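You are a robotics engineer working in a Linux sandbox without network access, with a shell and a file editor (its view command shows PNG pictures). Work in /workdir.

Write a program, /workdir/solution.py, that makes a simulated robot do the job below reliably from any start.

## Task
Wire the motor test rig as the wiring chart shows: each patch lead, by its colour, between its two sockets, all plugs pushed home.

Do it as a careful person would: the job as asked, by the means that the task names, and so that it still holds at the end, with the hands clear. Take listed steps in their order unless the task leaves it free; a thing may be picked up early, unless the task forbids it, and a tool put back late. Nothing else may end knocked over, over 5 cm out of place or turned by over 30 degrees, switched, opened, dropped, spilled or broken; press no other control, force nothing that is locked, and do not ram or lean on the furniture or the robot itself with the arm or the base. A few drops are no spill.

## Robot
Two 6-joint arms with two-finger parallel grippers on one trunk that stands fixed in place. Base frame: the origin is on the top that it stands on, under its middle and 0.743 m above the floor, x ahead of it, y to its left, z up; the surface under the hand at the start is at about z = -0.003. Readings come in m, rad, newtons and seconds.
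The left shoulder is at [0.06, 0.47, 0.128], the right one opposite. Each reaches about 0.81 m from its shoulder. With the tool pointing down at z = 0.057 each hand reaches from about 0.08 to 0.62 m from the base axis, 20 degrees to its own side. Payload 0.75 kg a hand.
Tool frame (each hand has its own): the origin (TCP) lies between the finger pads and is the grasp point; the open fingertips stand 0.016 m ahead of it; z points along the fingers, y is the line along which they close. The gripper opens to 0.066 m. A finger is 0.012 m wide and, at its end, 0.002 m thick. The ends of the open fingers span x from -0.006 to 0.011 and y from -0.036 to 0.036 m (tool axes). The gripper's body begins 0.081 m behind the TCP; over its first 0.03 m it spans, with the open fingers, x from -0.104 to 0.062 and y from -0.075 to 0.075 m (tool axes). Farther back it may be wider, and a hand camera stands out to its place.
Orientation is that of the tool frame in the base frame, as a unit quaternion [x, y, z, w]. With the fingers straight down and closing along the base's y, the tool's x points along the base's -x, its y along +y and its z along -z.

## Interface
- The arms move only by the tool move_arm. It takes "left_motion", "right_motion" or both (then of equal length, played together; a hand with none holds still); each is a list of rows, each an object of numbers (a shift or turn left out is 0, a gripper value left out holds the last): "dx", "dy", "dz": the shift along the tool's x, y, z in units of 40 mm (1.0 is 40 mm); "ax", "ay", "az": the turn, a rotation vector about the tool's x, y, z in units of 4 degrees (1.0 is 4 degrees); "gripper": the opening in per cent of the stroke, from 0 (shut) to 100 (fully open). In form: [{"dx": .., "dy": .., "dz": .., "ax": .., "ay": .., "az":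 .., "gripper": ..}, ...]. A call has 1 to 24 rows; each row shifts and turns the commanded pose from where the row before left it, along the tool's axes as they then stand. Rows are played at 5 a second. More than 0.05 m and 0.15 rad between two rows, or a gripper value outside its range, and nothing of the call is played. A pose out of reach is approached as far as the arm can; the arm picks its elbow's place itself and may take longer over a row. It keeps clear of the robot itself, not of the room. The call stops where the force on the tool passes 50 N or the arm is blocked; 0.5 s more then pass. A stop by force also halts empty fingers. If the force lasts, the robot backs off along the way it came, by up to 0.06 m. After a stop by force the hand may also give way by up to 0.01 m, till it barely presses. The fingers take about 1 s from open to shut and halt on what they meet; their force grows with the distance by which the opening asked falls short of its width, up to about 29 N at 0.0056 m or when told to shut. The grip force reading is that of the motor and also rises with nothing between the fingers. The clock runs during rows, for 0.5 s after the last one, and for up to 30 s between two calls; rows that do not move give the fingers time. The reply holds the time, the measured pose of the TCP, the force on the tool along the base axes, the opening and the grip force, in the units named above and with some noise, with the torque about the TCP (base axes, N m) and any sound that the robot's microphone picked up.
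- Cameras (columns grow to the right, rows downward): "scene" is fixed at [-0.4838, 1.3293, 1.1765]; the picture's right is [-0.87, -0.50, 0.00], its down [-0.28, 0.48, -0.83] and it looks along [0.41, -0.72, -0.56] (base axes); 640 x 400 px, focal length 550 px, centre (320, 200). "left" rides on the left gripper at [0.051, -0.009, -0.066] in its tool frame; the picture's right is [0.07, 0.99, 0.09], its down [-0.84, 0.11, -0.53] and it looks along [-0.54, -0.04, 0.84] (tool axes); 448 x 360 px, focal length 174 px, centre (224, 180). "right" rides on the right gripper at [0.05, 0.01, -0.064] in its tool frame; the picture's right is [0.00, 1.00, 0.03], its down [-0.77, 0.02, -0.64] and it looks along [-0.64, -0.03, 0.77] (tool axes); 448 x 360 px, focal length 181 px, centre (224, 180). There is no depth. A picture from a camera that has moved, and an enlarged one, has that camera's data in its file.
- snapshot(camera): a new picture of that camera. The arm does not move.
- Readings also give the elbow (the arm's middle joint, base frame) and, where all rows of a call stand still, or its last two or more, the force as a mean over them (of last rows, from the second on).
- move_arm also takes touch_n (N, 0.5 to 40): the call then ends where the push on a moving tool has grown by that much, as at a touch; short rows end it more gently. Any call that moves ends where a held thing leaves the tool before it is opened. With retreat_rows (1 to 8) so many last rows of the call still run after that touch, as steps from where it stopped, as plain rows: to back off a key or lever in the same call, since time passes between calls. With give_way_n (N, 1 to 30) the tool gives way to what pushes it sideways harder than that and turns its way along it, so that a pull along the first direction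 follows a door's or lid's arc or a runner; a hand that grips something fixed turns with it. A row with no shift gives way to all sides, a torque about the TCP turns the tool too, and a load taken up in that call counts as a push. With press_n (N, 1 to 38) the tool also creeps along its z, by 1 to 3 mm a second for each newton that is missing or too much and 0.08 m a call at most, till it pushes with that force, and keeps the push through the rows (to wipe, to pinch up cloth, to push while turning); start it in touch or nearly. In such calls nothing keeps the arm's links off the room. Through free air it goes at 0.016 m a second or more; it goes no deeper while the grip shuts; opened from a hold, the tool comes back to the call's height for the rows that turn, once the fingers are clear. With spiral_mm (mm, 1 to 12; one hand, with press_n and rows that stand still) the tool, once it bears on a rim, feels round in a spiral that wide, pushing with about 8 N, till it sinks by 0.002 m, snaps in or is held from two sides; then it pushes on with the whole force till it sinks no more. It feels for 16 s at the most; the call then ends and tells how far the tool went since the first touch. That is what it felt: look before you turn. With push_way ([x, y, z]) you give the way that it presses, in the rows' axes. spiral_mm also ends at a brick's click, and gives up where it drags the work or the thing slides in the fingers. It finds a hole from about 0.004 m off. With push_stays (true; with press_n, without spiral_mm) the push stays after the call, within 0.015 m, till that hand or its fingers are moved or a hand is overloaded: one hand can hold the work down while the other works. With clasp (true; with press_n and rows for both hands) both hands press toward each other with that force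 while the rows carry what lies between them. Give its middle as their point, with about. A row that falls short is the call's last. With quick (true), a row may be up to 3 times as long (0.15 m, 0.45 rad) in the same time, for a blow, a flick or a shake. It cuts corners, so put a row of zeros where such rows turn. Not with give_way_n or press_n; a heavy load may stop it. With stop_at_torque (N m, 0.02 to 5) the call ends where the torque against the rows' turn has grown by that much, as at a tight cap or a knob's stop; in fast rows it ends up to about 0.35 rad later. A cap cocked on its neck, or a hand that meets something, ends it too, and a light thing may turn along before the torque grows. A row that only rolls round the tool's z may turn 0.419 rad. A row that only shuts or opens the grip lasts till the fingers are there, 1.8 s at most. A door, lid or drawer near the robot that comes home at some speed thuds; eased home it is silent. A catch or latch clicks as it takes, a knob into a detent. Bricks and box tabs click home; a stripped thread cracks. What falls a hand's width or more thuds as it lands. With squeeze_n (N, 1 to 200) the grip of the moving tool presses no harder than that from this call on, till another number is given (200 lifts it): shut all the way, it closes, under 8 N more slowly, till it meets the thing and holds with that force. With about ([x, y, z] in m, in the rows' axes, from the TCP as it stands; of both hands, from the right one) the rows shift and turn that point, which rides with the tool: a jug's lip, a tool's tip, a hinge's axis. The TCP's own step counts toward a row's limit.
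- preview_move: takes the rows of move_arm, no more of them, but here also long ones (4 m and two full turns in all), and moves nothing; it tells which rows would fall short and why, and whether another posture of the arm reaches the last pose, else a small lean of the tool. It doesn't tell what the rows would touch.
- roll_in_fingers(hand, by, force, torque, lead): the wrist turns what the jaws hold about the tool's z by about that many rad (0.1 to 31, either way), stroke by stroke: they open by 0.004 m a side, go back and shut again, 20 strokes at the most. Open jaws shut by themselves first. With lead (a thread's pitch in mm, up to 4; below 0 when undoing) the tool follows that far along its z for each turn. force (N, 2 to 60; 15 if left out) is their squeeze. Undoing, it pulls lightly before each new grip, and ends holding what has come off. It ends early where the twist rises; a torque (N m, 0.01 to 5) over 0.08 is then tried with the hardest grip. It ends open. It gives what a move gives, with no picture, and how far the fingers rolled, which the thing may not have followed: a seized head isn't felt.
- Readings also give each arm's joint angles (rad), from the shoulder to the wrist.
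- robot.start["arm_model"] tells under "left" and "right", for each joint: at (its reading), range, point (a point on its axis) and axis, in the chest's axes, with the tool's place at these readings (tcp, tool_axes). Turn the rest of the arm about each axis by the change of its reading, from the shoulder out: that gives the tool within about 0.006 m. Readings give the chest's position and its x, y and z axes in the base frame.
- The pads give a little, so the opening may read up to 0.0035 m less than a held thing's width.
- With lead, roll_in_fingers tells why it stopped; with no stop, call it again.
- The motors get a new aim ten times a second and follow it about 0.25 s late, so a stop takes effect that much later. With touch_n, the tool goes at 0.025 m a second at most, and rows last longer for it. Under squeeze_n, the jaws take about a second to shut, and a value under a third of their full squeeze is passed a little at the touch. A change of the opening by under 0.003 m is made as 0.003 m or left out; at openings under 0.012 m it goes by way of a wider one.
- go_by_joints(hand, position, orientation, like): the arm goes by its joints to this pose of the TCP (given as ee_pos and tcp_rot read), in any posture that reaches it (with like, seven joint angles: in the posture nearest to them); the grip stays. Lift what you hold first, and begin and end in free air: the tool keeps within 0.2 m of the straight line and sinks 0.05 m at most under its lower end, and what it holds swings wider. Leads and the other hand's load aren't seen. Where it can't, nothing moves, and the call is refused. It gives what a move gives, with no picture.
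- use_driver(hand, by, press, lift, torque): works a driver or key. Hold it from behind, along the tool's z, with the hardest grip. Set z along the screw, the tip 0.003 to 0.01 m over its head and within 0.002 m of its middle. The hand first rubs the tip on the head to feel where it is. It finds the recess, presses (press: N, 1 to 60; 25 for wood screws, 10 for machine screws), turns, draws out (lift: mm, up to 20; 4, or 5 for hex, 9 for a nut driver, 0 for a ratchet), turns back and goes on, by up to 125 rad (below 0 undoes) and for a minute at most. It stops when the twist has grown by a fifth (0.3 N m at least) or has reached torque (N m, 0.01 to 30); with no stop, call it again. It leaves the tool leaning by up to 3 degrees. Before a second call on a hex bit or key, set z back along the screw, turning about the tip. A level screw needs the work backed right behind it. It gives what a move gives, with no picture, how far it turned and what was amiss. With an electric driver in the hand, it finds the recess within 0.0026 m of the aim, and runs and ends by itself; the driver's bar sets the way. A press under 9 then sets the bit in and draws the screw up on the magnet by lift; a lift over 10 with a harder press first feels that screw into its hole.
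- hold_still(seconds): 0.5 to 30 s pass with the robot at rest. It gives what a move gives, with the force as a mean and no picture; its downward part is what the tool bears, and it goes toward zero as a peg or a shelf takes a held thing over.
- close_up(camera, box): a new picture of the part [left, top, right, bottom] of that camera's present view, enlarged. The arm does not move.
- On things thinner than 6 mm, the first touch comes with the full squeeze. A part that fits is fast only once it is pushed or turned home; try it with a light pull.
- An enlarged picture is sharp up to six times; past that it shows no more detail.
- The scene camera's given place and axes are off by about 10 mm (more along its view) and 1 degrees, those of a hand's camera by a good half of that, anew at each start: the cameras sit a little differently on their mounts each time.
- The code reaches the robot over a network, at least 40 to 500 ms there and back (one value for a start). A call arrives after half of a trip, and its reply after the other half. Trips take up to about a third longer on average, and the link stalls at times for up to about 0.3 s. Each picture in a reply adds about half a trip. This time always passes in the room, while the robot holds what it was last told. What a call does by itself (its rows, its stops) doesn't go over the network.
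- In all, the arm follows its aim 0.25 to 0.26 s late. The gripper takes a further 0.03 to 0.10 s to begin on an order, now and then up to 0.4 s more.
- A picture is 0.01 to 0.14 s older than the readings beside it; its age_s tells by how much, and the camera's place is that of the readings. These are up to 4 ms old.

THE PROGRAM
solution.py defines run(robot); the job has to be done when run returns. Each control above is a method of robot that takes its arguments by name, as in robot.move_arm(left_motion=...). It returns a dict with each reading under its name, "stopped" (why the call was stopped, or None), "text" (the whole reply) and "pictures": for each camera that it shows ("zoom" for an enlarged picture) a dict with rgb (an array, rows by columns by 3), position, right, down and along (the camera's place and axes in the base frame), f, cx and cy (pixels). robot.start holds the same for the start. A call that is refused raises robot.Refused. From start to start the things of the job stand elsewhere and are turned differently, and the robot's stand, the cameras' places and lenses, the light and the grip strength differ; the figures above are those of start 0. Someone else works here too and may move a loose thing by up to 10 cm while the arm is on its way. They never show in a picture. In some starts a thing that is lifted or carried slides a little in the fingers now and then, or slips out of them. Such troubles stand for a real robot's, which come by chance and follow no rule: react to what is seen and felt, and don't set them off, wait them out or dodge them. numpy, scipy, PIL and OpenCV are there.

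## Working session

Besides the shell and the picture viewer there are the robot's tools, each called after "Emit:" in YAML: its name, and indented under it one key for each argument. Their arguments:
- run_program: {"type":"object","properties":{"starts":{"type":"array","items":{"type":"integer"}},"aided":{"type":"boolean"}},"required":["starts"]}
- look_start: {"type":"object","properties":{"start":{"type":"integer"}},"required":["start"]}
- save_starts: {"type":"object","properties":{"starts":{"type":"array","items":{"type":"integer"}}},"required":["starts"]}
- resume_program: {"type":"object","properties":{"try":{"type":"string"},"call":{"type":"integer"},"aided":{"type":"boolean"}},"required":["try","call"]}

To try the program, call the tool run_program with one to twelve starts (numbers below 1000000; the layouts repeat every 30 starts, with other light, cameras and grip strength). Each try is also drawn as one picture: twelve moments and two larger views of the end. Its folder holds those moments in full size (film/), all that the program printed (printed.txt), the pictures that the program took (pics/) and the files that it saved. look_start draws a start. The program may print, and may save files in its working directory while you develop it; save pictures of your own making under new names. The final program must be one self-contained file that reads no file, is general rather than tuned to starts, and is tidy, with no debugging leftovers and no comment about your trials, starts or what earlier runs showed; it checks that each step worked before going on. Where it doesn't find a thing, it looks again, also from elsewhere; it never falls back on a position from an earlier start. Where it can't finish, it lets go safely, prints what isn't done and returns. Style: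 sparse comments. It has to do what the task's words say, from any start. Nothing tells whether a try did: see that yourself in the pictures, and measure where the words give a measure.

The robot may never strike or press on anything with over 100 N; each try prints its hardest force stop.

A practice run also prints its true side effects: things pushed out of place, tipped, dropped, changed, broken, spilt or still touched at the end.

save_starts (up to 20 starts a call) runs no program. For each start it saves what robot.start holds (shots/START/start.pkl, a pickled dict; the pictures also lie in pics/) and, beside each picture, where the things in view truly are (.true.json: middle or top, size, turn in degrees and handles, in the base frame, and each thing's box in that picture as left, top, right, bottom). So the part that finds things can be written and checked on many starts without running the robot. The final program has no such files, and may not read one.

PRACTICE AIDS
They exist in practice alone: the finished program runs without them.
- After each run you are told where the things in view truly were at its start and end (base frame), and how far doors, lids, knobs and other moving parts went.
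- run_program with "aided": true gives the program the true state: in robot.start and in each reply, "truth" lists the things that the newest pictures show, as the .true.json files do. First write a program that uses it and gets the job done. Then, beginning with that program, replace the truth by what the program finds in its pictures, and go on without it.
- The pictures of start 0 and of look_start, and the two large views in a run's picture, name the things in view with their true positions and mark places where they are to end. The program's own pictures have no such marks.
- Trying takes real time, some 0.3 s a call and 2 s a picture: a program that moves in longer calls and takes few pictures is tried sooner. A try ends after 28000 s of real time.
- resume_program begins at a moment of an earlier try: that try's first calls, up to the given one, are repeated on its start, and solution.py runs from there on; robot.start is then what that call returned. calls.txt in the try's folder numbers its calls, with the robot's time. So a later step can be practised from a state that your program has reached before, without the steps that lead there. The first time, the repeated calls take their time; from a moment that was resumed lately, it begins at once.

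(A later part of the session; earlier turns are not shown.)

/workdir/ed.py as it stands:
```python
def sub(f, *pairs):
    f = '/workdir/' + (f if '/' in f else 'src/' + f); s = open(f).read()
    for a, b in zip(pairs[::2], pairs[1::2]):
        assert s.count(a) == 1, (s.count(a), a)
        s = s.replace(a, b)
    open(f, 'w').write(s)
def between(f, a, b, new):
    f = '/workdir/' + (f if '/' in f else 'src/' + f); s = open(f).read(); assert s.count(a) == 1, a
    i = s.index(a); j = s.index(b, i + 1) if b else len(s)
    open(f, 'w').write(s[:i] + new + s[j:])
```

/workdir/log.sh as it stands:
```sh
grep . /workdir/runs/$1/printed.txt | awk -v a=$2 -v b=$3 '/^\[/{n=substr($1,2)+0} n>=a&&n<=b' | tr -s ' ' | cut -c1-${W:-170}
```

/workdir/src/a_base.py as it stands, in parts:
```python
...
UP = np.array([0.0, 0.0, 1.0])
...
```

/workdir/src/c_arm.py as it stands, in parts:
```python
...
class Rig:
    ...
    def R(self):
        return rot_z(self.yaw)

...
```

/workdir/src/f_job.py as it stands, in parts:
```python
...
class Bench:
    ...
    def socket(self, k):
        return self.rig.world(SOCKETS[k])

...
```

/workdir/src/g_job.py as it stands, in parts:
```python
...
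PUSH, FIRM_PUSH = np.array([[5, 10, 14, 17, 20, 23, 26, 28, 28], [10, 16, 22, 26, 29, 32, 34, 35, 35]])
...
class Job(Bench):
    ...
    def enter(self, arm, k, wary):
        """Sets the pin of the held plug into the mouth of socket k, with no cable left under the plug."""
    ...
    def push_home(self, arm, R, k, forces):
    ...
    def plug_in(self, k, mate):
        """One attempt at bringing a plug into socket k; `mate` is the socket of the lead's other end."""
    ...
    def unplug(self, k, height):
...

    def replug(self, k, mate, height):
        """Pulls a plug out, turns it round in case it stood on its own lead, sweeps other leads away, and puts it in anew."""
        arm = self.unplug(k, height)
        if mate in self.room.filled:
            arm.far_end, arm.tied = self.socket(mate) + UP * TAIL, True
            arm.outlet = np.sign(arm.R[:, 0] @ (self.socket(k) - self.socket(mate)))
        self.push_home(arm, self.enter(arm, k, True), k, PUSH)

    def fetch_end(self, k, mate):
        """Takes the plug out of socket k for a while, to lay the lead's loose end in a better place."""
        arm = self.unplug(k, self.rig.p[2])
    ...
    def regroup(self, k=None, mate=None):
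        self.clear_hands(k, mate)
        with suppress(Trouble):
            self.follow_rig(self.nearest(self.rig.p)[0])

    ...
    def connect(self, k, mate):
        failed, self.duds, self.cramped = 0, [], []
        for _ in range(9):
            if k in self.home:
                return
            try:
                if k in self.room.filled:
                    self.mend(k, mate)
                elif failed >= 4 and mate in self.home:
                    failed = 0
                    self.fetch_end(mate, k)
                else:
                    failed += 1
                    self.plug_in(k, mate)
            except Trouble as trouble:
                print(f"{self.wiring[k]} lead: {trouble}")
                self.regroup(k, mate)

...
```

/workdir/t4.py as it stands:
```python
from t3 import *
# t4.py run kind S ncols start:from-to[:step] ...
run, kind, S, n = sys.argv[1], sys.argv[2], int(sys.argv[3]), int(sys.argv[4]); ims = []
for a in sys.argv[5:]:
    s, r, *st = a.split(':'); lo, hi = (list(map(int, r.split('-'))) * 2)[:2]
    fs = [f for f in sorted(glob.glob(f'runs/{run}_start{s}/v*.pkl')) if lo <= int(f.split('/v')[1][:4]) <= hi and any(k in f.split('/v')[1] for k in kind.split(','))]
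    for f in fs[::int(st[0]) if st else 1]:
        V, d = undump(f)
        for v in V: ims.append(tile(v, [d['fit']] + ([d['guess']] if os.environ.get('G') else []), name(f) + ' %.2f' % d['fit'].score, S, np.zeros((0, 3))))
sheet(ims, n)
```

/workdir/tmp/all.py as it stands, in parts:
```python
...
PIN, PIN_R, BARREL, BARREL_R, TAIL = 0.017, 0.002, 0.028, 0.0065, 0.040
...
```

```bash
cd /workdir && ls runs/061* && W=130 sh log.sh 061_start70 815 1000 | head -80; ./py t4.py 061 sight_plug,upright 270 6 70:850-1000
```

```text
calls.txt
d0835_hold.jpg
d0891_1_top8.jpg
d0932_2_top8.jpg
d0954_hold.jpg
d1005_3_top8.jpg
d1022_trouble.jpg
d1034_4_survey.jpg
d1036_5_survey.jpg
d1040_6_survey.jpg
d1042_7_survey.jpg
d1044_8_survey.jpg
d1048_9_survey.jpg
d1050_0_survey.jpg
d1052_1_survey.jpg
d1054_2_survey.jpg
d1056_3_survey.jpg
d1058_4_survey.jpg
d1062_5_survey.jpg
d1066_6_survey.jpg
d1067_trouble.jpg
d1073_7_survey.jpg
d1075_8_survey.jpg
d1079_9_survey.jpg
d1081_0_survey.jpg
d1085_1_survey.jpg
d1087_2_survey.jpg
d1089_3_survey.jpg
d1091_4_survey.jpg
d1093_5_survey.jpg
d1095_6_survey.jpg
d1097_7_survey.jpg
d1101_trouble.jpg
d1113_8_survey.jpg
d1115_9_survey.jpg
d1117_0_survey.jpg
d1125_trouble.jpg
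d1137_1_survey.jpg
d1160_hold.jpg
film
film.png
pics
printed.txt
solution.py
state0827.pkl
state0904.pkl
state0943.pkl
state1017.pkl
state1032.pkl
state1071.pkl
state1111.pkl
state1135.pkl
state1149.pkl
v0822_upright.pkl
v0824_upright.pkl
v0827_upright.pkl
v0845_sight_plug.pkl
v0854_sight_plug.pkl
v0866_sight_plug.pkl
v0898_upright.pkl
v0901_upright.pkl
v0904_upright.pkl
v0923_upright.pkl
v0938_upright.pkl
v0940_upright.pkl
v0943_upright.pkl
v0964_sight_plug.pkl
v0973_sight_plug.pkl
v0981_sight_plug.pkl
v1011_upright.pkl
v1014_upright.pkl
v1017_upright.pkl
v1034_survey.pkl
v1036_survey.pkl
v1040_survey.pkl
v1042_survey.pkl
v1044_survey.pkl
v1048_survey.pkl
v1050_survey.pkl
v1052_survey.pkl
v1054_survey.pkl
v1056_survey.pkl
v1058_survey.pkl
v1062_survey.pkl
v1066_survey.pkl
v1073_survey.pkl
v1075_survey.pkl
v1079_survey.pkl
v1081_survey.pkl
v1085_survey.pkl
v1087_survey.pkl
v1089_survey.pkl
v1091_survey.pkl
v1093_survey.pkl
v1095_survey.pkl
v1097_survey.pkl
v1100_pick.pkl
v1113_survey.pkl
v1115_survey.pkl
v1117_survey.pkl
v1120_pick.pkl
v1137_survey.pkl
v1140_pick.pkl
v1171_sight_plug.pkl
v1184_sight_plug.pkl
v1196_sight_plug.pkl
v1209_sight_plug.pkl
v1220_sight_plug.pkl
v1231_sight_plug.pkl
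v1240_sight_plug.pkl
v1252_sight_plug.pkl
v1271_upright.pkl
[820 1403s] rig [ 0.294 -0.118 0.046] -0.459
[822 1407s] upright 4 1 h 2.5 0.83
[824 1413s] upright 4 1 h 2.4 0.83
[827 1420s] upright 4 1 h 2.5 0.81
[827 1420s] REPLUG 4
[831 1429s] shut right 0.0119 30.7
[834 1440s] holding [-0.061 -0.002 0.001] [ 0.022 -0.068 0. ] [ 1.2 -3.4 28.1]
[839 1448s] ! None ['heard: pop']
[840 1451s] pushed True [-2.7 -0.9 21.8]
[845 1457s] held sight_plug right face [12.1 0.2 28.8] beta 29.7 wy 0.007 score 0.65
[849 1468s] over right outlet -1 exit 172 far 179 q5 -2.3
[854 1473s] held sight_plug right face [ 4.1 0.2 32.3] beta 9.7 wy 0.008 score 0.66
[854 1473s] strays 359 245 [ 1. 4. 23.]
[854 1473s] SWEEP [ 0.908 0.419 -0. ]
[866 1487s] held sight_plug right face [ 3.8 0.3 31.5] beta 9.4 wy 0.007 score 0.62
[866 1487s] strays 80 5 [ 2. -2. 12.]
[872 1495s] dip [ 0.4 -0.5 2.8] [ 0.4 0. -4.4] True 1
[879 1510s] pushed False [-0.6 0.4 -5.6]
[886 1520s] rose right [-1. -1. -6.]
[896 1539s] rig [ 0.294 -0.118 0.046] -0.459
[898 1543s] upright 4 1 h 2.8 0.8
[901 1550s] upright 4 1 h 2.2 0.85
[904 1557s] upright 4 1 h 2.3 0.83
[904 1557s] RESEAT 4
[911 1567s] shut right 0.0076 31.2
[916 1577s] ! None ['heard: snap']
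[918 1583s] pushed True [-0.6 0.6 0.7]
[923 1587s] upright 4 2 h 2.7 0.74
[927 1593s] rose right [-2. -2. -5.]
[936 1606s] rig [ 0.294 -0.118 0.046] -0.459
[938 1609s] upright 4 1 h 2.3 0.87
[940 1615s] upright 4 1 h 1.6 0.82
[943 1622s] upright 4 1 h 2.1 0.85
[943 1622s] REPLUG 4
[949 1632s] shut right 0.0123 30.9
[953 1645s] holding [-0.062 0.002 0.003] [ 0.022 -0.068 0. ] [ 1.2 -5.8 30.6]
[958 1653s] ! None ['heard: pop']
[959 1656s] pushed True [-2.9 -1.1 26.5]
[964 1661s] held sight_plug right face [10.5 0.1 28.5] beta 25.2 wy 0.008 score 0.66
[968 1674s] over right outlet -1 exit 177 far 179 q5 -2.4
[973 1679s] held sight_plug right face [10.4 0. 29.4] beta 26.8 wy 0.006 score 0.54
[973 1679s] strays 180 15 [ 4. 6. 24.]
[973 1679s] SWEEP [ 0.866 -0.5 -0. ]
[981 1690s] held sight_plug right face [12.5 -0.2 30.5] beta 27.2 wy -0.003 score 0.45
[981 1690s] strays 21 0 [-2. -5. 18.]
[983 1694s] dip [-0.6 0.1 1.5] [-0.7 0.5 -2.8] True 1
[992 1714s] pushed False [12.5 -2.2 -8.4]
[999 1723s] rose right [-1. -1. -5.]
```

View /workdir/tmp/a.png

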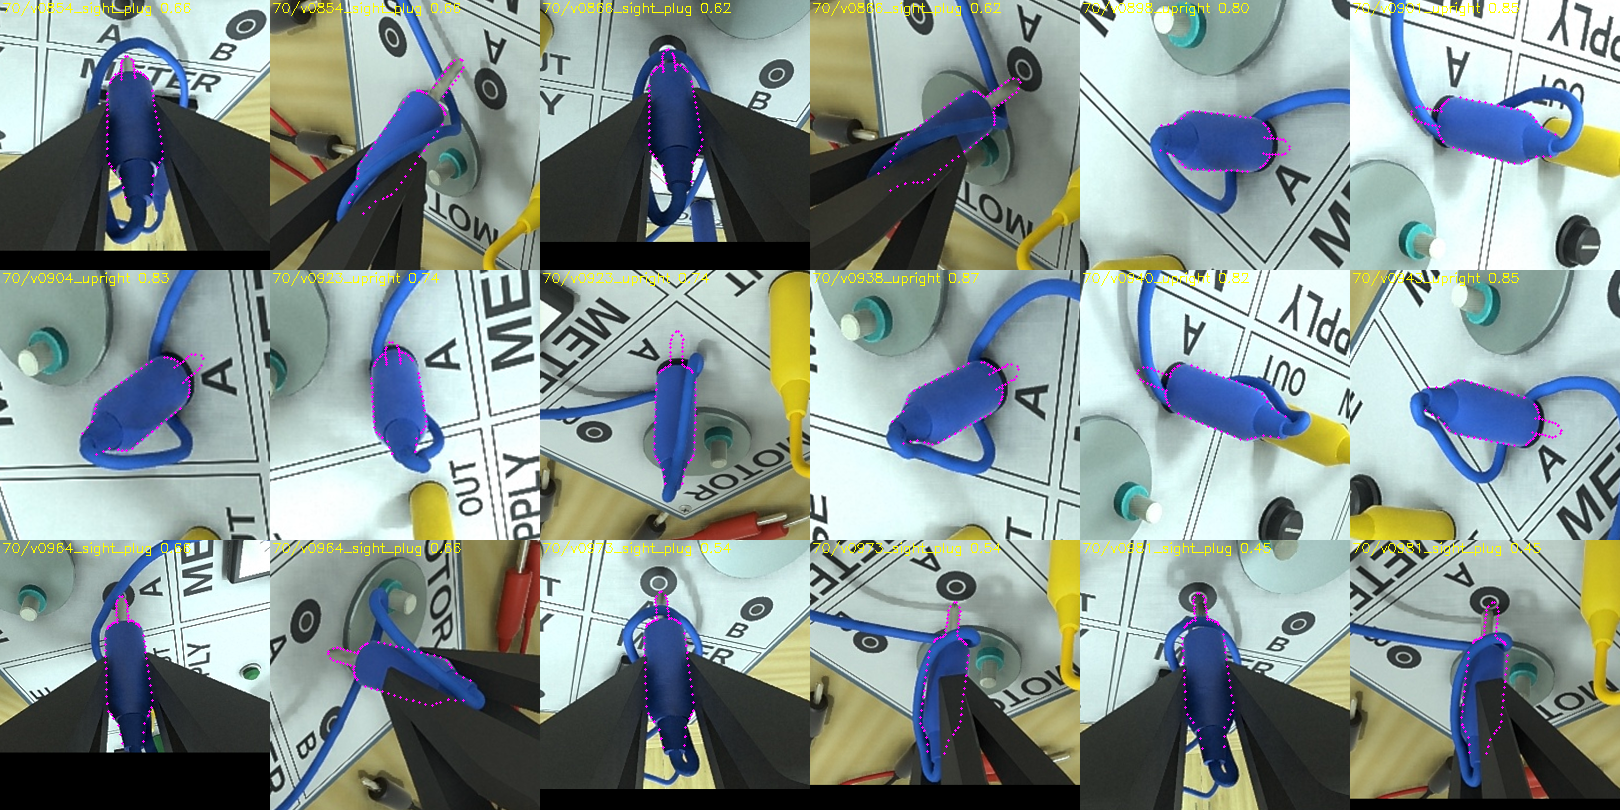

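```bash
cd /workdir && cat > tmp/e.py <<'EOF'
import sys; sys.path.insert(0, '.')
from ed import *
sub('src/g_job.py',
'''    def replug(self, k, mate, height):
        """Pulls a plug out, turns it round in case it stood on its own lead, sweeps other leads away, and puts it in anew."""
        arm = self.unplug(k, height)
        if mate in self.room.filled:
            arm.far_end, arm.tied = self.socket(mate) + UP * TAIL, True
            arm.outlet = np.sign(arm.R[:, 0] @ (self.socket(k) - self.socket(mate)))
        self.push_home(arm, self.enter(arm, k, True), k, PUSH)
''',
'''    def replug(self, k, mate, height):
        """Pulls a plug out, sweeps the leads from under it and puts it in again; every other time, lays it down to begin afresh."""
        arm = self.unplug(k, height)
        if mate in self.room.filled:
            arm.far_end, arm.tied = self.socket(mate) + UP * TAIL, True
        if self.mended[k] % 4:
            self.push_home(arm, self.enter(arm, k, True), k, PUSH)
        else:
            self.regroup(k, mate)
''',
'''        for _ in range(9):
            if k in self.home:''',
'''        for _ in range(12):
            if k in self.home:''',
'''                    self.plug_in(k, mate)
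            except''',
'''                    self.plug_in(k, mate)
                    failed = 0
            except''')
EOF
./py tmp/e.py; cat exp/r2.py; cat build.sh; cat src/e_room.py
```

```text
def main(robot):
    job = begin(robot); k, mate = [pair for pair in job.order() if pair[0] not in job.home][0]; job.mended[k] -= 1
    job.connect(k, mate); job.regroup(); log('HOME', job.home)
# build.sh exp [run call]
cd /workdir; cat src/*.py exp/common.py exp/hooks.py exp/$1.py > solution.py; [ -n "$2" ] && python3 mkres.py runs/$2 $3 >> solution.py; python3 -c "exec(open('/workdir/solution.py').read())"


# Balls (x, y, z, radius) that fill the hand, in its tool frame; a finger's y counts from its pad.
FINGER = np.array([[0, 1, 14.5, 1.5], [6.5, 1, 14.5, 1.5], [-2, 2, 6, 3], [7, 2, 6, 3], [-4, 4, -5, 5], [7.5, 4, -5, 5],
                   [-7, 7, -20, 8], [8, 7, -20, 8], [-10, 11, -40, 12], [8, 11, -40, 12], [-2, 17, -65, 26]]) / 1000
BODY = np.array([[53, 0, -69, 22], [0, 50, -100, 31], [0, -50, -100, 31], [0, 0, -112, 40], [-80, 0, -113, 33],
                 [-45, 0, -125, 26], [40, 0, -105, 24], [0, 0, -155, 38], [0, 0, -200, 42]]) / 1000
# The parts of the hand that can catch in a lead's loop, and the downward force (N) that shows that one has.
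SNAGS = np.array([[0, 0, 10, 10], [0, 0, -40, 25], [53, 0, -69, 30], [0, 50, -100, 31], [0, -50, -100, 31], [-80, 0, -113, 33]]) / 1000
SNAG_PULL = 13
CHART_LEAN = rot_y(rad(-60))
KNOBS = np.array([[x + 0.007, y, 0.0] for x in (0.0475, -0.0475) for y in (0.09, 0.0, -0.09)])


def barred(spare):
    return np.where(spare < 0, np.inf, 0.0)


def box_distance(X, half):
    over = np.abs(X) - half
    return norm(np.maximum(over, 0)) + np.minimum(over.max(-1), 0)


def rod_distance(X, a, b):
    a, b = np.asarray(a), np.asarray(b)
    return norm(X - a - times(np.clip(dot(X - a, b - a) / dot(b - a, b - a), 0, 1), b - a))


def arm_balls(arm, q, opening):
    """Centres and radii of the balls that fill the fingers, the hand and the forearm."""
    p, R = arm.pose(q)
    finger = FINGER + [0, opening / 2, 0, 0]
    hand = np.vstack([finger, finger * [1, -1, 1, 1], BODY])
    elbow, fore, _ = links(arm.shoulder, q)
    forearm = elbow[..., None, :] + np.linspace(0, 0.25, 6)[:, None] * fore[..., None, :, 2]
    return np.concatenate([p[..., None, :] + hand[:, :3] @ back(R), forearm], -2), np.r_[hand[:, 3], [0.045] * 6]


def arm_gap(one, other):
    """Room to spare between two sets of balls; the bulkier they are, the more they need."""
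    (a, ra), (b, rb) = one, other
    ra, rb = ra + np.minimum(0.45 * ra, 0.013), rb + np.minimum(0.45 * rb, 0.013)
    return (norm(a[..., :, None, :] - b[..., None, :, :]) - ra[:, None] - rb).min((-1, -2))


class Room:
    """What the arms have to keep clear of."""

    def __init__(self, arms, rig):
        self.arms, self.rig = arms, rig
        self.filled, self.leads, self.chart = set(), [], None
        self.rng = np.random.default_rng(0)

    def other(self, arm):
        return self.arms[1 - self.arms.index(arm)]

    def distance(self, X):
        rig = self.rig
        L = rig.local(X)
        p, R, size = self.chart or (rig.world((0.19, 0.065, 0.07)), rig.R @ CHART_LEAN, 1.05)
        parts = [box_distance(L + 0.05 * UP, (0.1, 0.14, 0.05)), box_distance(L[..., None, :] - KNOBS, (0.016, 0.02, 0.014)).min(-1)]
        parts += [rod_distance(L, SOCKETS[k], SOCKETS[k] + UP * TAIL) - BARREL_R for k in self.filled]
        return np.min([np.min(parts, 0) * rig.scale, X[..., 2] - rig.table, self.arms[0].shoulder[1] + 0.1 - np.abs(X[..., 1]),
                       box_distance((X - p) @ R / size - (0.02, -0.065, -0.07), (0.155, 0.21, 0.07)),
                       rod_distance(X, (0, 0, 0), (0, 0, 0.05)) - 0.05, rod_distance(X, (0, 0, 0.05), (-0.15, 0, 0.7)) - 0.03,
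                       box_distance(X - (0.4, 0.7, 0), (0.3, 0.39, 0.08)), box_distance(X - (0.72, 0.7, 0), (0.3, 0.3, 0.25))]
                      + [box_distance(X - arm.shoulder, (0.07, 0.07, 0.13)) for arm in self.arms], 0)

    def clearance(self, arm, q, opening, alone=False):
        """Room to spare round an arm in these postures; below zero it is too tight."""
        balls = centres, radii = arm_balls(arm, q, opening)
        spare = (self.distance(centres) - radii - np.clip(0.4 * (radii - 0.003), 0, 0.012)).min(-1)
        if alone:
            return spare
        other = self.other(arm)
        return np.minimum(spare, arm_gap(balls, arm_balls(other, other.q, other.width)))

    def freedom(self, arm, q, opening):
        """Clearance that also minds the joints' limits, the plug in the hand and its lead."""
        parts = [self.clearance(arm, q, opening), 0.2 * arm.leeway(q) + 0.02]
        if arm.held:
            plug = arm.held.moved(*arm.pose(q))
            parts += [self.distance(plug.at(t)) - r for t, r in ((PIN, PIN_R), (0, BARREL_R), (-TAIL, BARREL_R))]
            if arm.tied:
                parts.append(TETHER * self.rig.scale + 0.02 - norm(plug.at(-TAIL) - arm.far_end))
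        return np.array(parts)

    def loops(self, X, radius=0.0):
        """How thickly the loops of the plugged leads may lie round these points."""
        gaps = [np.maximum(norm(X - self.rig.world(SOCKETS[k] + 0.025 * UP)) - radius, 0) for k in self.filled]
        return sum((np.maximum(1 - (gap / 0.095) ** 2, 0) for gap in gaps), np.zeros(X.shape[:-1]))

    def arches(self, X):
        """How far these points are within the reach of the leads that are plugged in at both ends."""
        tails = self.rig.world(SOCKETS + TAIL * UP)
        spans = [norm(X - tails[a]) + norm(X - tails[b]) for a, b in self.leads if {a, b} <= self.filled]
        return sum((ramp(span / self.rig.scale, LEAD + 0.05, LEAD - 0.03) for span in spans), np.zeros(X.shape[:-1]))

    def snags(self, arm, q):
        p, R = arm.pose(q)
        centres = p[..., None, :] + SNAGS[:, :3] @ back(R)
        return centres, self.loops(centres, SNAGS[:, 3])

    def risk(self, arm, path, spare):
        """What speaks against a path: ploughing through loops or lifting them, grazing things, tugging at the lead, and its length."""
        path = np.vstack([arm.q, path])
        centres, loops = self.snags(arm, path)
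        risk = (loops[1:] * norm(flat(np.diff(centres, axis=0)))).sum() / 0.03 + 20 * np.maximum(0.015 - spare, 0).sum() + 0.01 * len(path)
        if arm.held and arm.far_end is not None:
            tails = arm.held.moved(*arm.pose(path)).at(-TAIL)
            spans, steps = norm(tails - arm.far_end), np.maximum(np.diff(tails, axis=0), (-1, -1, 0))
            risk += (self.arches(tails[1:]) * norm(steps)).sum() / 0.015
            risk += 25 * max(spans.max() - max(spans[0], spans[-1], TETHER - 0.04), 0)
        return risk

    def route(self, arm, goal, opening):
        """A free joint path to `goal`, straight or by way of two other poses, whichever is less risky; or None."""
        ends, found = np.array([arm.q, goal]), []
        need = np.minimum(self.freedom(arm, ends, opening).min(1) - 0.004, 0.012)
        p0, p1 = arm.pose(ends)[0]
        for attempt in range(120):
            wide = min(attempt / 40, 1)
            stops = [arm.q, goal]
            if attempt:
                shift = self.rng.normal(0, 0.01 + 0.04 * wide, 3) + (0, 0.04 * wide * arm.out, 0)
                shift = shift + UP * self.rng.uniform(0, 0.1 + 0.08 * wide, (2, 1))
                shares = np.array([[0], [1]]) + [[1], [-1]] * self.rng.uniform(0, 0.8, (2, 1)) ** 3
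                turned = arm.pose(arm.q + shares * (goal - arm.q))[1]
                stops[1:1] = arm.joints(p0 + shares * (p1 - p0) + shift - self.rng.uniform(0, 0.05) * turned[..., 2], turned)
                if (self.freedom(arm, np.array(stops), opening).min(1) < need).any():
                    continue
            path = np.vstack([arm.straight(a, b) for a, b in zip(stops, stops[1:])])
            spare = self.freedom(arm, path, opening)
            if (spare.min(1) >= need).all() and np.abs(np.diff(path, axis=0)).max(initial=0) < 0.5:
                found.append((self.risk(arm, path, spare[0]), attempt, path))
                if min(found)[0] < 0.4 or len(found) == 10:
                    break
        return min(found)[2] if found else None

    def travel(self, arm, goals, cost=0.0, opening=None):
        """Takes the arm to the cheapest of these postures to which there is a way, and tells which."""
        goals = np.atleast_2d(goals)
        cost = cost + np.zeros(len(goals))
        for k in np.argsort(cost)[:8]:
            path = self.route(arm, goals[k], max(arm.width, opening or 0)) if np.isfinite(cost[k]) else None
            if path is not None:
                arm.follow(path, opening=opening)
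                return k
        raise Trouble(f"no free way for the {arm.side} arm")

    def rise(self, arm):
        """Raises the empty hand bit by bit, and tells whether nothing held it back."""
        stops, R = arm.p + times(np.linspace(0, 0.08, 5), UP), arm.R
        spare = self.freedom(arm, arm.joints(stops, R), arm.width).min(0)
        for stop in stops[np.minimum.accumulate(spare) > min(spare[0], 0.004) - 0.002][1:]:
            arm.line(stop, R, step=0.01)
            if arm.force[2] < -SNAG_PULL:
                return False
        return True

    def lift_clear(self, arm):
        """Takes the empty hand up out of the leads; while one of them holds it back, it is tipped this way and that."""
        for side in level(heading(arm.R[:, 0]) + np.array([0.8, -0.8, 0, 1.9, -1.9, np.pi])):
            with suppress(Trouble):
                if self.rise(arm):
                    return
            with suppress(Trouble):
                arm.withdraw(-0.025 * UP * (arm.p[2] > self.rig.p[2] + 0.07))
                R = swing(arm.R[:, 2], unit(self.rng.normal(0, 0.3, (400, 3)) - side - 0.4 * UP)) @ arm.R
                q = arm.joints(arm.p + apply(arm.R - R, arm.mount[0]), R)
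                self.travel(arm, q, R[..., 2] @ side + 0.1 * norm(q - arm.q) + barred(self.freedom(arm, q, arm.width).min(0) - 0.005))

    def park(self, arm):
        spots = np.array([[x, y * arm.out, z] for z in (0.24, 0.3) for y in (0.26, 0.32) for x in (0.29, 0.33)])
        if norm(arm.p - spots[0]) > 0.02:
            if self.snags(arm, arm.q)[1].any():
                self.lift_clear(arm)
            self.travel(arm, arm.joints(spots, tool_axes(heading(spots - arm.shoulder))), np.arange(len(spots)), STROKE)
            arm.renew_aim()

    def carry(self, arm, place):
        """Takes the point from which the held plug's lead hangs as near to a place as it goes, in the easiest attitude."""
        out = flat(place - arm.shoulder)
        place = place - out + np.clip(norm(out), 0.38, 0.62) * unit(out)
        turn, lean, roll = self.rng.uniform((-0.6, 0, -np.pi), (0.6, 1.6, np.pi), (3000, 3)).T
        R = tool_axes(heading(out) + turn, lean) @ rot_z(roll)
        q = arm.joints(place - apply(R, arm.held.at(-TAIL - 0.05)), R)
        cost = norm(q - arm.q) + barred(arm.leeway(q) - 0.08)
        best = np.argsort(cost)[:200]
        self.travel(arm, q[best], cost[best] + barred(self.freedom(arm, q[best], arm.width).min(0)))

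    def face(self, arm, points, way, near):
        """Takes the camera to where it sees all of `points`, best from the direction `way`."""
        n, mid = 3000, points.mean(0)
        ways, far = unit(unit(way) + self.rng.normal(0, 0.3, (n, 3))), self.rng.uniform(near, 0.42, n)
        eyes = mid + times(far, ways)
        p, R = arm.facing(eyes, mid, self.rng.uniform(-1.8, 1.8, n), rad(self.rng.uniform(7, 17, n)))
        q = arm.joints(p, R)
        rays = (points - eyes[:, None]) @ R
        seen = rays @ arm.mount[1]
        outside = (np.abs(seen[..., :2] / seen[..., 2:]) - arm.lens.size / 2 / arm.lens.f).max((1, 2))
        behind_fingers = (-0.48 - rays[..., 0] / rays[..., 2]).max(1)
        cost = (8 * np.maximum(outside, 0) + 8 * np.maximum(behind_fingers, 0) + norm(ways - unit(way))
                + 3 * far + 0.08 * norm(q - arm.q) + barred(arm.leeway(q) - 0.05))
        best = np.argsort(cost)[:300]
        other = self.other(arm)
        sight, (centres, radii) = mid + times(np.arange(0.03, near, 0.012), ways[best, None]), arm_balls(other, other.q, other.width)
        blocked = np.minimum(self.distance(sight), (norm(sight[..., None, :] - centres) - radii).min(-1)).min(1) < 0.008
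        cost = cost[best] + 2 * blocked + 0.08 * self.loops(sight).sum(1) + self.snags(arm, q[best])[1].sum(-1)
        self.travel(arm, q[best], cost + barred(self.clearance(arm, q[best], STROKE) - 0.012), STROKE)

    def view(self, arm, points, way=UP):
        self.face(arm, points, way, 0.2)
        return arm.look(points)
```

```bash
cd /workdir && cat mkres.py; sh build.sh r2 061_start70 943 && echo ok
```

```text
import sys,pickle,base64,zlib,numpy as np,re,os
run=sys.argv[1]; s=int(re.search(r'start(\d+)',run).group(1))
d=pickle.load(open(f'shots/{s}/start.pkl','rb'))
for p in d['pictures'].values(): p['rgb']=np.zeros_like(p['rgb'])
print('import base64,zlib\nSTART=pickle.loads(zlib.decompress(base64.b64decode(%r)))'%base64.b64encode(zlib.compress(pickle.dumps(d))))
print('STATE=pickle.loads(base64.b64decode(%r))'%base64.b64encode(open(run+'/state%04d.pkl'%int(sys.argv[2]),'rb').read()))
ok
```

Emit:
resume_program:
  try: "061_start70"
  call: 943
  aided: true

```text
start 70: the program ran to its end; ended at 1838 s after 120 calls; force stops 0; side effects: none; picture: runs/062_start70/film.png
truly, at the start (base frame, m): red patch lead middle [0.355, -0.418, 0.002]; red banana plug middle [0.346, -0.323, 0.004], turned -5.0 degrees; red banana plug middle [0.383, -0.318, 0.004], turned -6.0 degrees; yellow patch lead middle [0.12, 0.09, 0.001]; yellow banana plug middle [0.109, -0.014, 0.004], turned 23.0 degrees; yellow banana plug middle [0.226, 0.049, 0.004], turned 79.0 degrees; green patch lead middle [0.463, -0.421, 0.001]; green banana plug middle [0.399, -0.354, 0.004], turned 18.0 degrees; green banana plug middle [0.454, -0.31, 0.004], turned 16.0 degrees; white patch lead middle [0.533, 0.198, 0.001]; white banana plug middle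 [0.462, 0.126, 0.004], turned -33.0 degrees; white banana plug middle [0.497, 0.104, 0.004], turned -33.0 degrees; blue patch lead middle [0.412, 0.185, 0.001]; blue banana plug middle [0.35, 0.105, 0.004], turned -26.0 degrees; blue banana plug middle [0.388, 0.087, 0.004], turned -26.0 degrees; black patch lead middle [0.298, -0.436, 0.002]
truly, at the end (base frame, m): red patch lead middle [0.329, -0.448, 0.001]; red banana plug middle [0.378, -0.369, 0.004], turned -44.0 degrees; red banana plug middle [0.397, -0.369, 0.004], turned -34.0 degrees; yellow patch lead middle [0.306, -0.056, 0.107]; yellow banana plug middle [0.301, -0.151, 0.058], turned -65.0 degrees; yellow banana plug middle [0.364, -0.023, 0.058], turned -99.0 degrees; green patch lead middle [0.323, 0.018, 0.121]; green banana plug middle [0.344, -0.065, 0.058], turned -98.0 degrees; green banana plug middle [0.274, 0.022, 0.058], turned 101.0 degrees; white patch lead middle [0.181, -0.067, 0.081]; white banana plug middle [0.253, -0.02, 0.058], turned 62.0 degrees; white banana plug middle [0.188, -0.149, 0.058], turned 111.0 degrees; blue patch lead middle [0.227, -0.18, 0.074]; blue banana plug middle [0.167, -0.191, 0.058], turned -110.0 degrees; blue banana plug middle [0.279, -0.194, 0.058], turned -69.0 degrees; black patch lead middle [0.28, -0.476, 0.001]
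```

```bash
cd /workdir && W=130 sh log.sh 062_start70 943 1100 | head -60; HK=1 ./py fake.py "range(4,6)" 2>&1 | grep -E "trial|HOOK|TROUB|Error" | head; sh build.sh f2; cp -r src old/src9
```

```text
[948 1629s] rig [ 0.294 -0.118 0.046] -0.459
[950 1633s] upright 4 1 h 2.1 0.9
[952 1639s] upright 4 1 h 2.0 0.8
[955 1647s] upright 4 1 h 2.2 0.9
[955 1647s] REPLUG 4
[961 1657s] shut right 0.0122 30.9
[964 1668s] holding [-0.062 -0.002 0.001] [ 0.022 -0.068 0. ] [ 0.2 1.6 28.2]
[969 1675s] ! None ['heard: pop']
[970 1678s] pushed True [-3.1 -0. 23.7]
[975 1685s] held sight_plug right face [10.5 0.3 28.5] beta 27.3 wy 0.005 score 0.68
[981 1699s] laid [ 0.133 0.001 -0.002]
[988 1710s] rig [ 0.294 -0.118 0.046] -0.459
[988 1710s] PLUG_IN 4 blue
[992 1716s] survey [0.136 0.007 0.005] []
[994 1722s] survey [ 0.141 0.063 -0.002] ['blue [ 0.148 -0.027 0.005] [ 0.99 -0.11 0.05] 0.60']
[994 1722s] pick left blue [ 0.148 -0.027 0.005] [ 0.99 -0.11 0.05] 0.60 tilt -0 beta -74 along -0.0040
[998 1734s] fit pick blue [ 0.147 -0.028 0.005] [ 0.98 -0.16 -0.05] 0.65 moved [-0.3 -0.9 -1.1]
[1000 1738s] down [-1.3 -1.1 3.1]
[1005 1743s] unsettled [-0.4 -0.8 1.7]
[1006 1744s] shut left 0.012 31.0
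[1008 1746s] held meet left face [-1.7 -0.2 12.8] beta -64.0 wy -0.012 score 0.68
[1008 1746s] pass options 117 cost -0.30 blue [ 0.276 -0.143 0.195] [-0.29 0.1 -0.95] 0.68
[1011 1756s] held meet left face [-3.3 -1.2 9.7] beta -71.1 wy -0.040 score 0.79
[1014 1761s] held meet left face [-3.4 -2.1 9.3] beta -71.5 wy -0.041 score 0.63
[1017 1765s] shut right 0.0119 31.1
[1021 1768s] held hand_over right face [12.7 -0.3 31.3] beta 26.1 wy -0.007 score 0.70
[1026 1786s] over right outlet 1 exit 130 far 179 q5 2.1
[1031 1790s] held sight_plug right face [13.1 -0.2 31.1] beta 28.0 wy -0.000 score 0.68
[1034 1792s] held sight_plug right face [13.1 -0.2 30.9] beta 30.4 wy 0.006 score 0.66
[1039 1798s] dip [-0.2 -0.3 1.1] [ 0.3 0.7 -3.9] True 1
[1043 1806s] ! None ['heard: snap']
[1045 1812s] pushed True [ 0.6 -0.8 -1.1]
[1050 1816s] upright 4 2 h -0.9 0.71
[1054 1822s] rose right [ 2. 1. -6.]
[1063 1838s] rig [ 0.294 -0.118 0.046] -0.459
[1063 1838s] HOME {0, 1, 3, 4, 6, 7, 10, 11}
trial 4 rig [ 0.324 -0.003  0.04 ] home 12 {'pick': 13} sim 1107 calls 527 cpu 22
trial 5 rig [ 0.364 -0.068  0.042] home 12 {'pick': 13} sim 1109 calls 533 cpu 20
```

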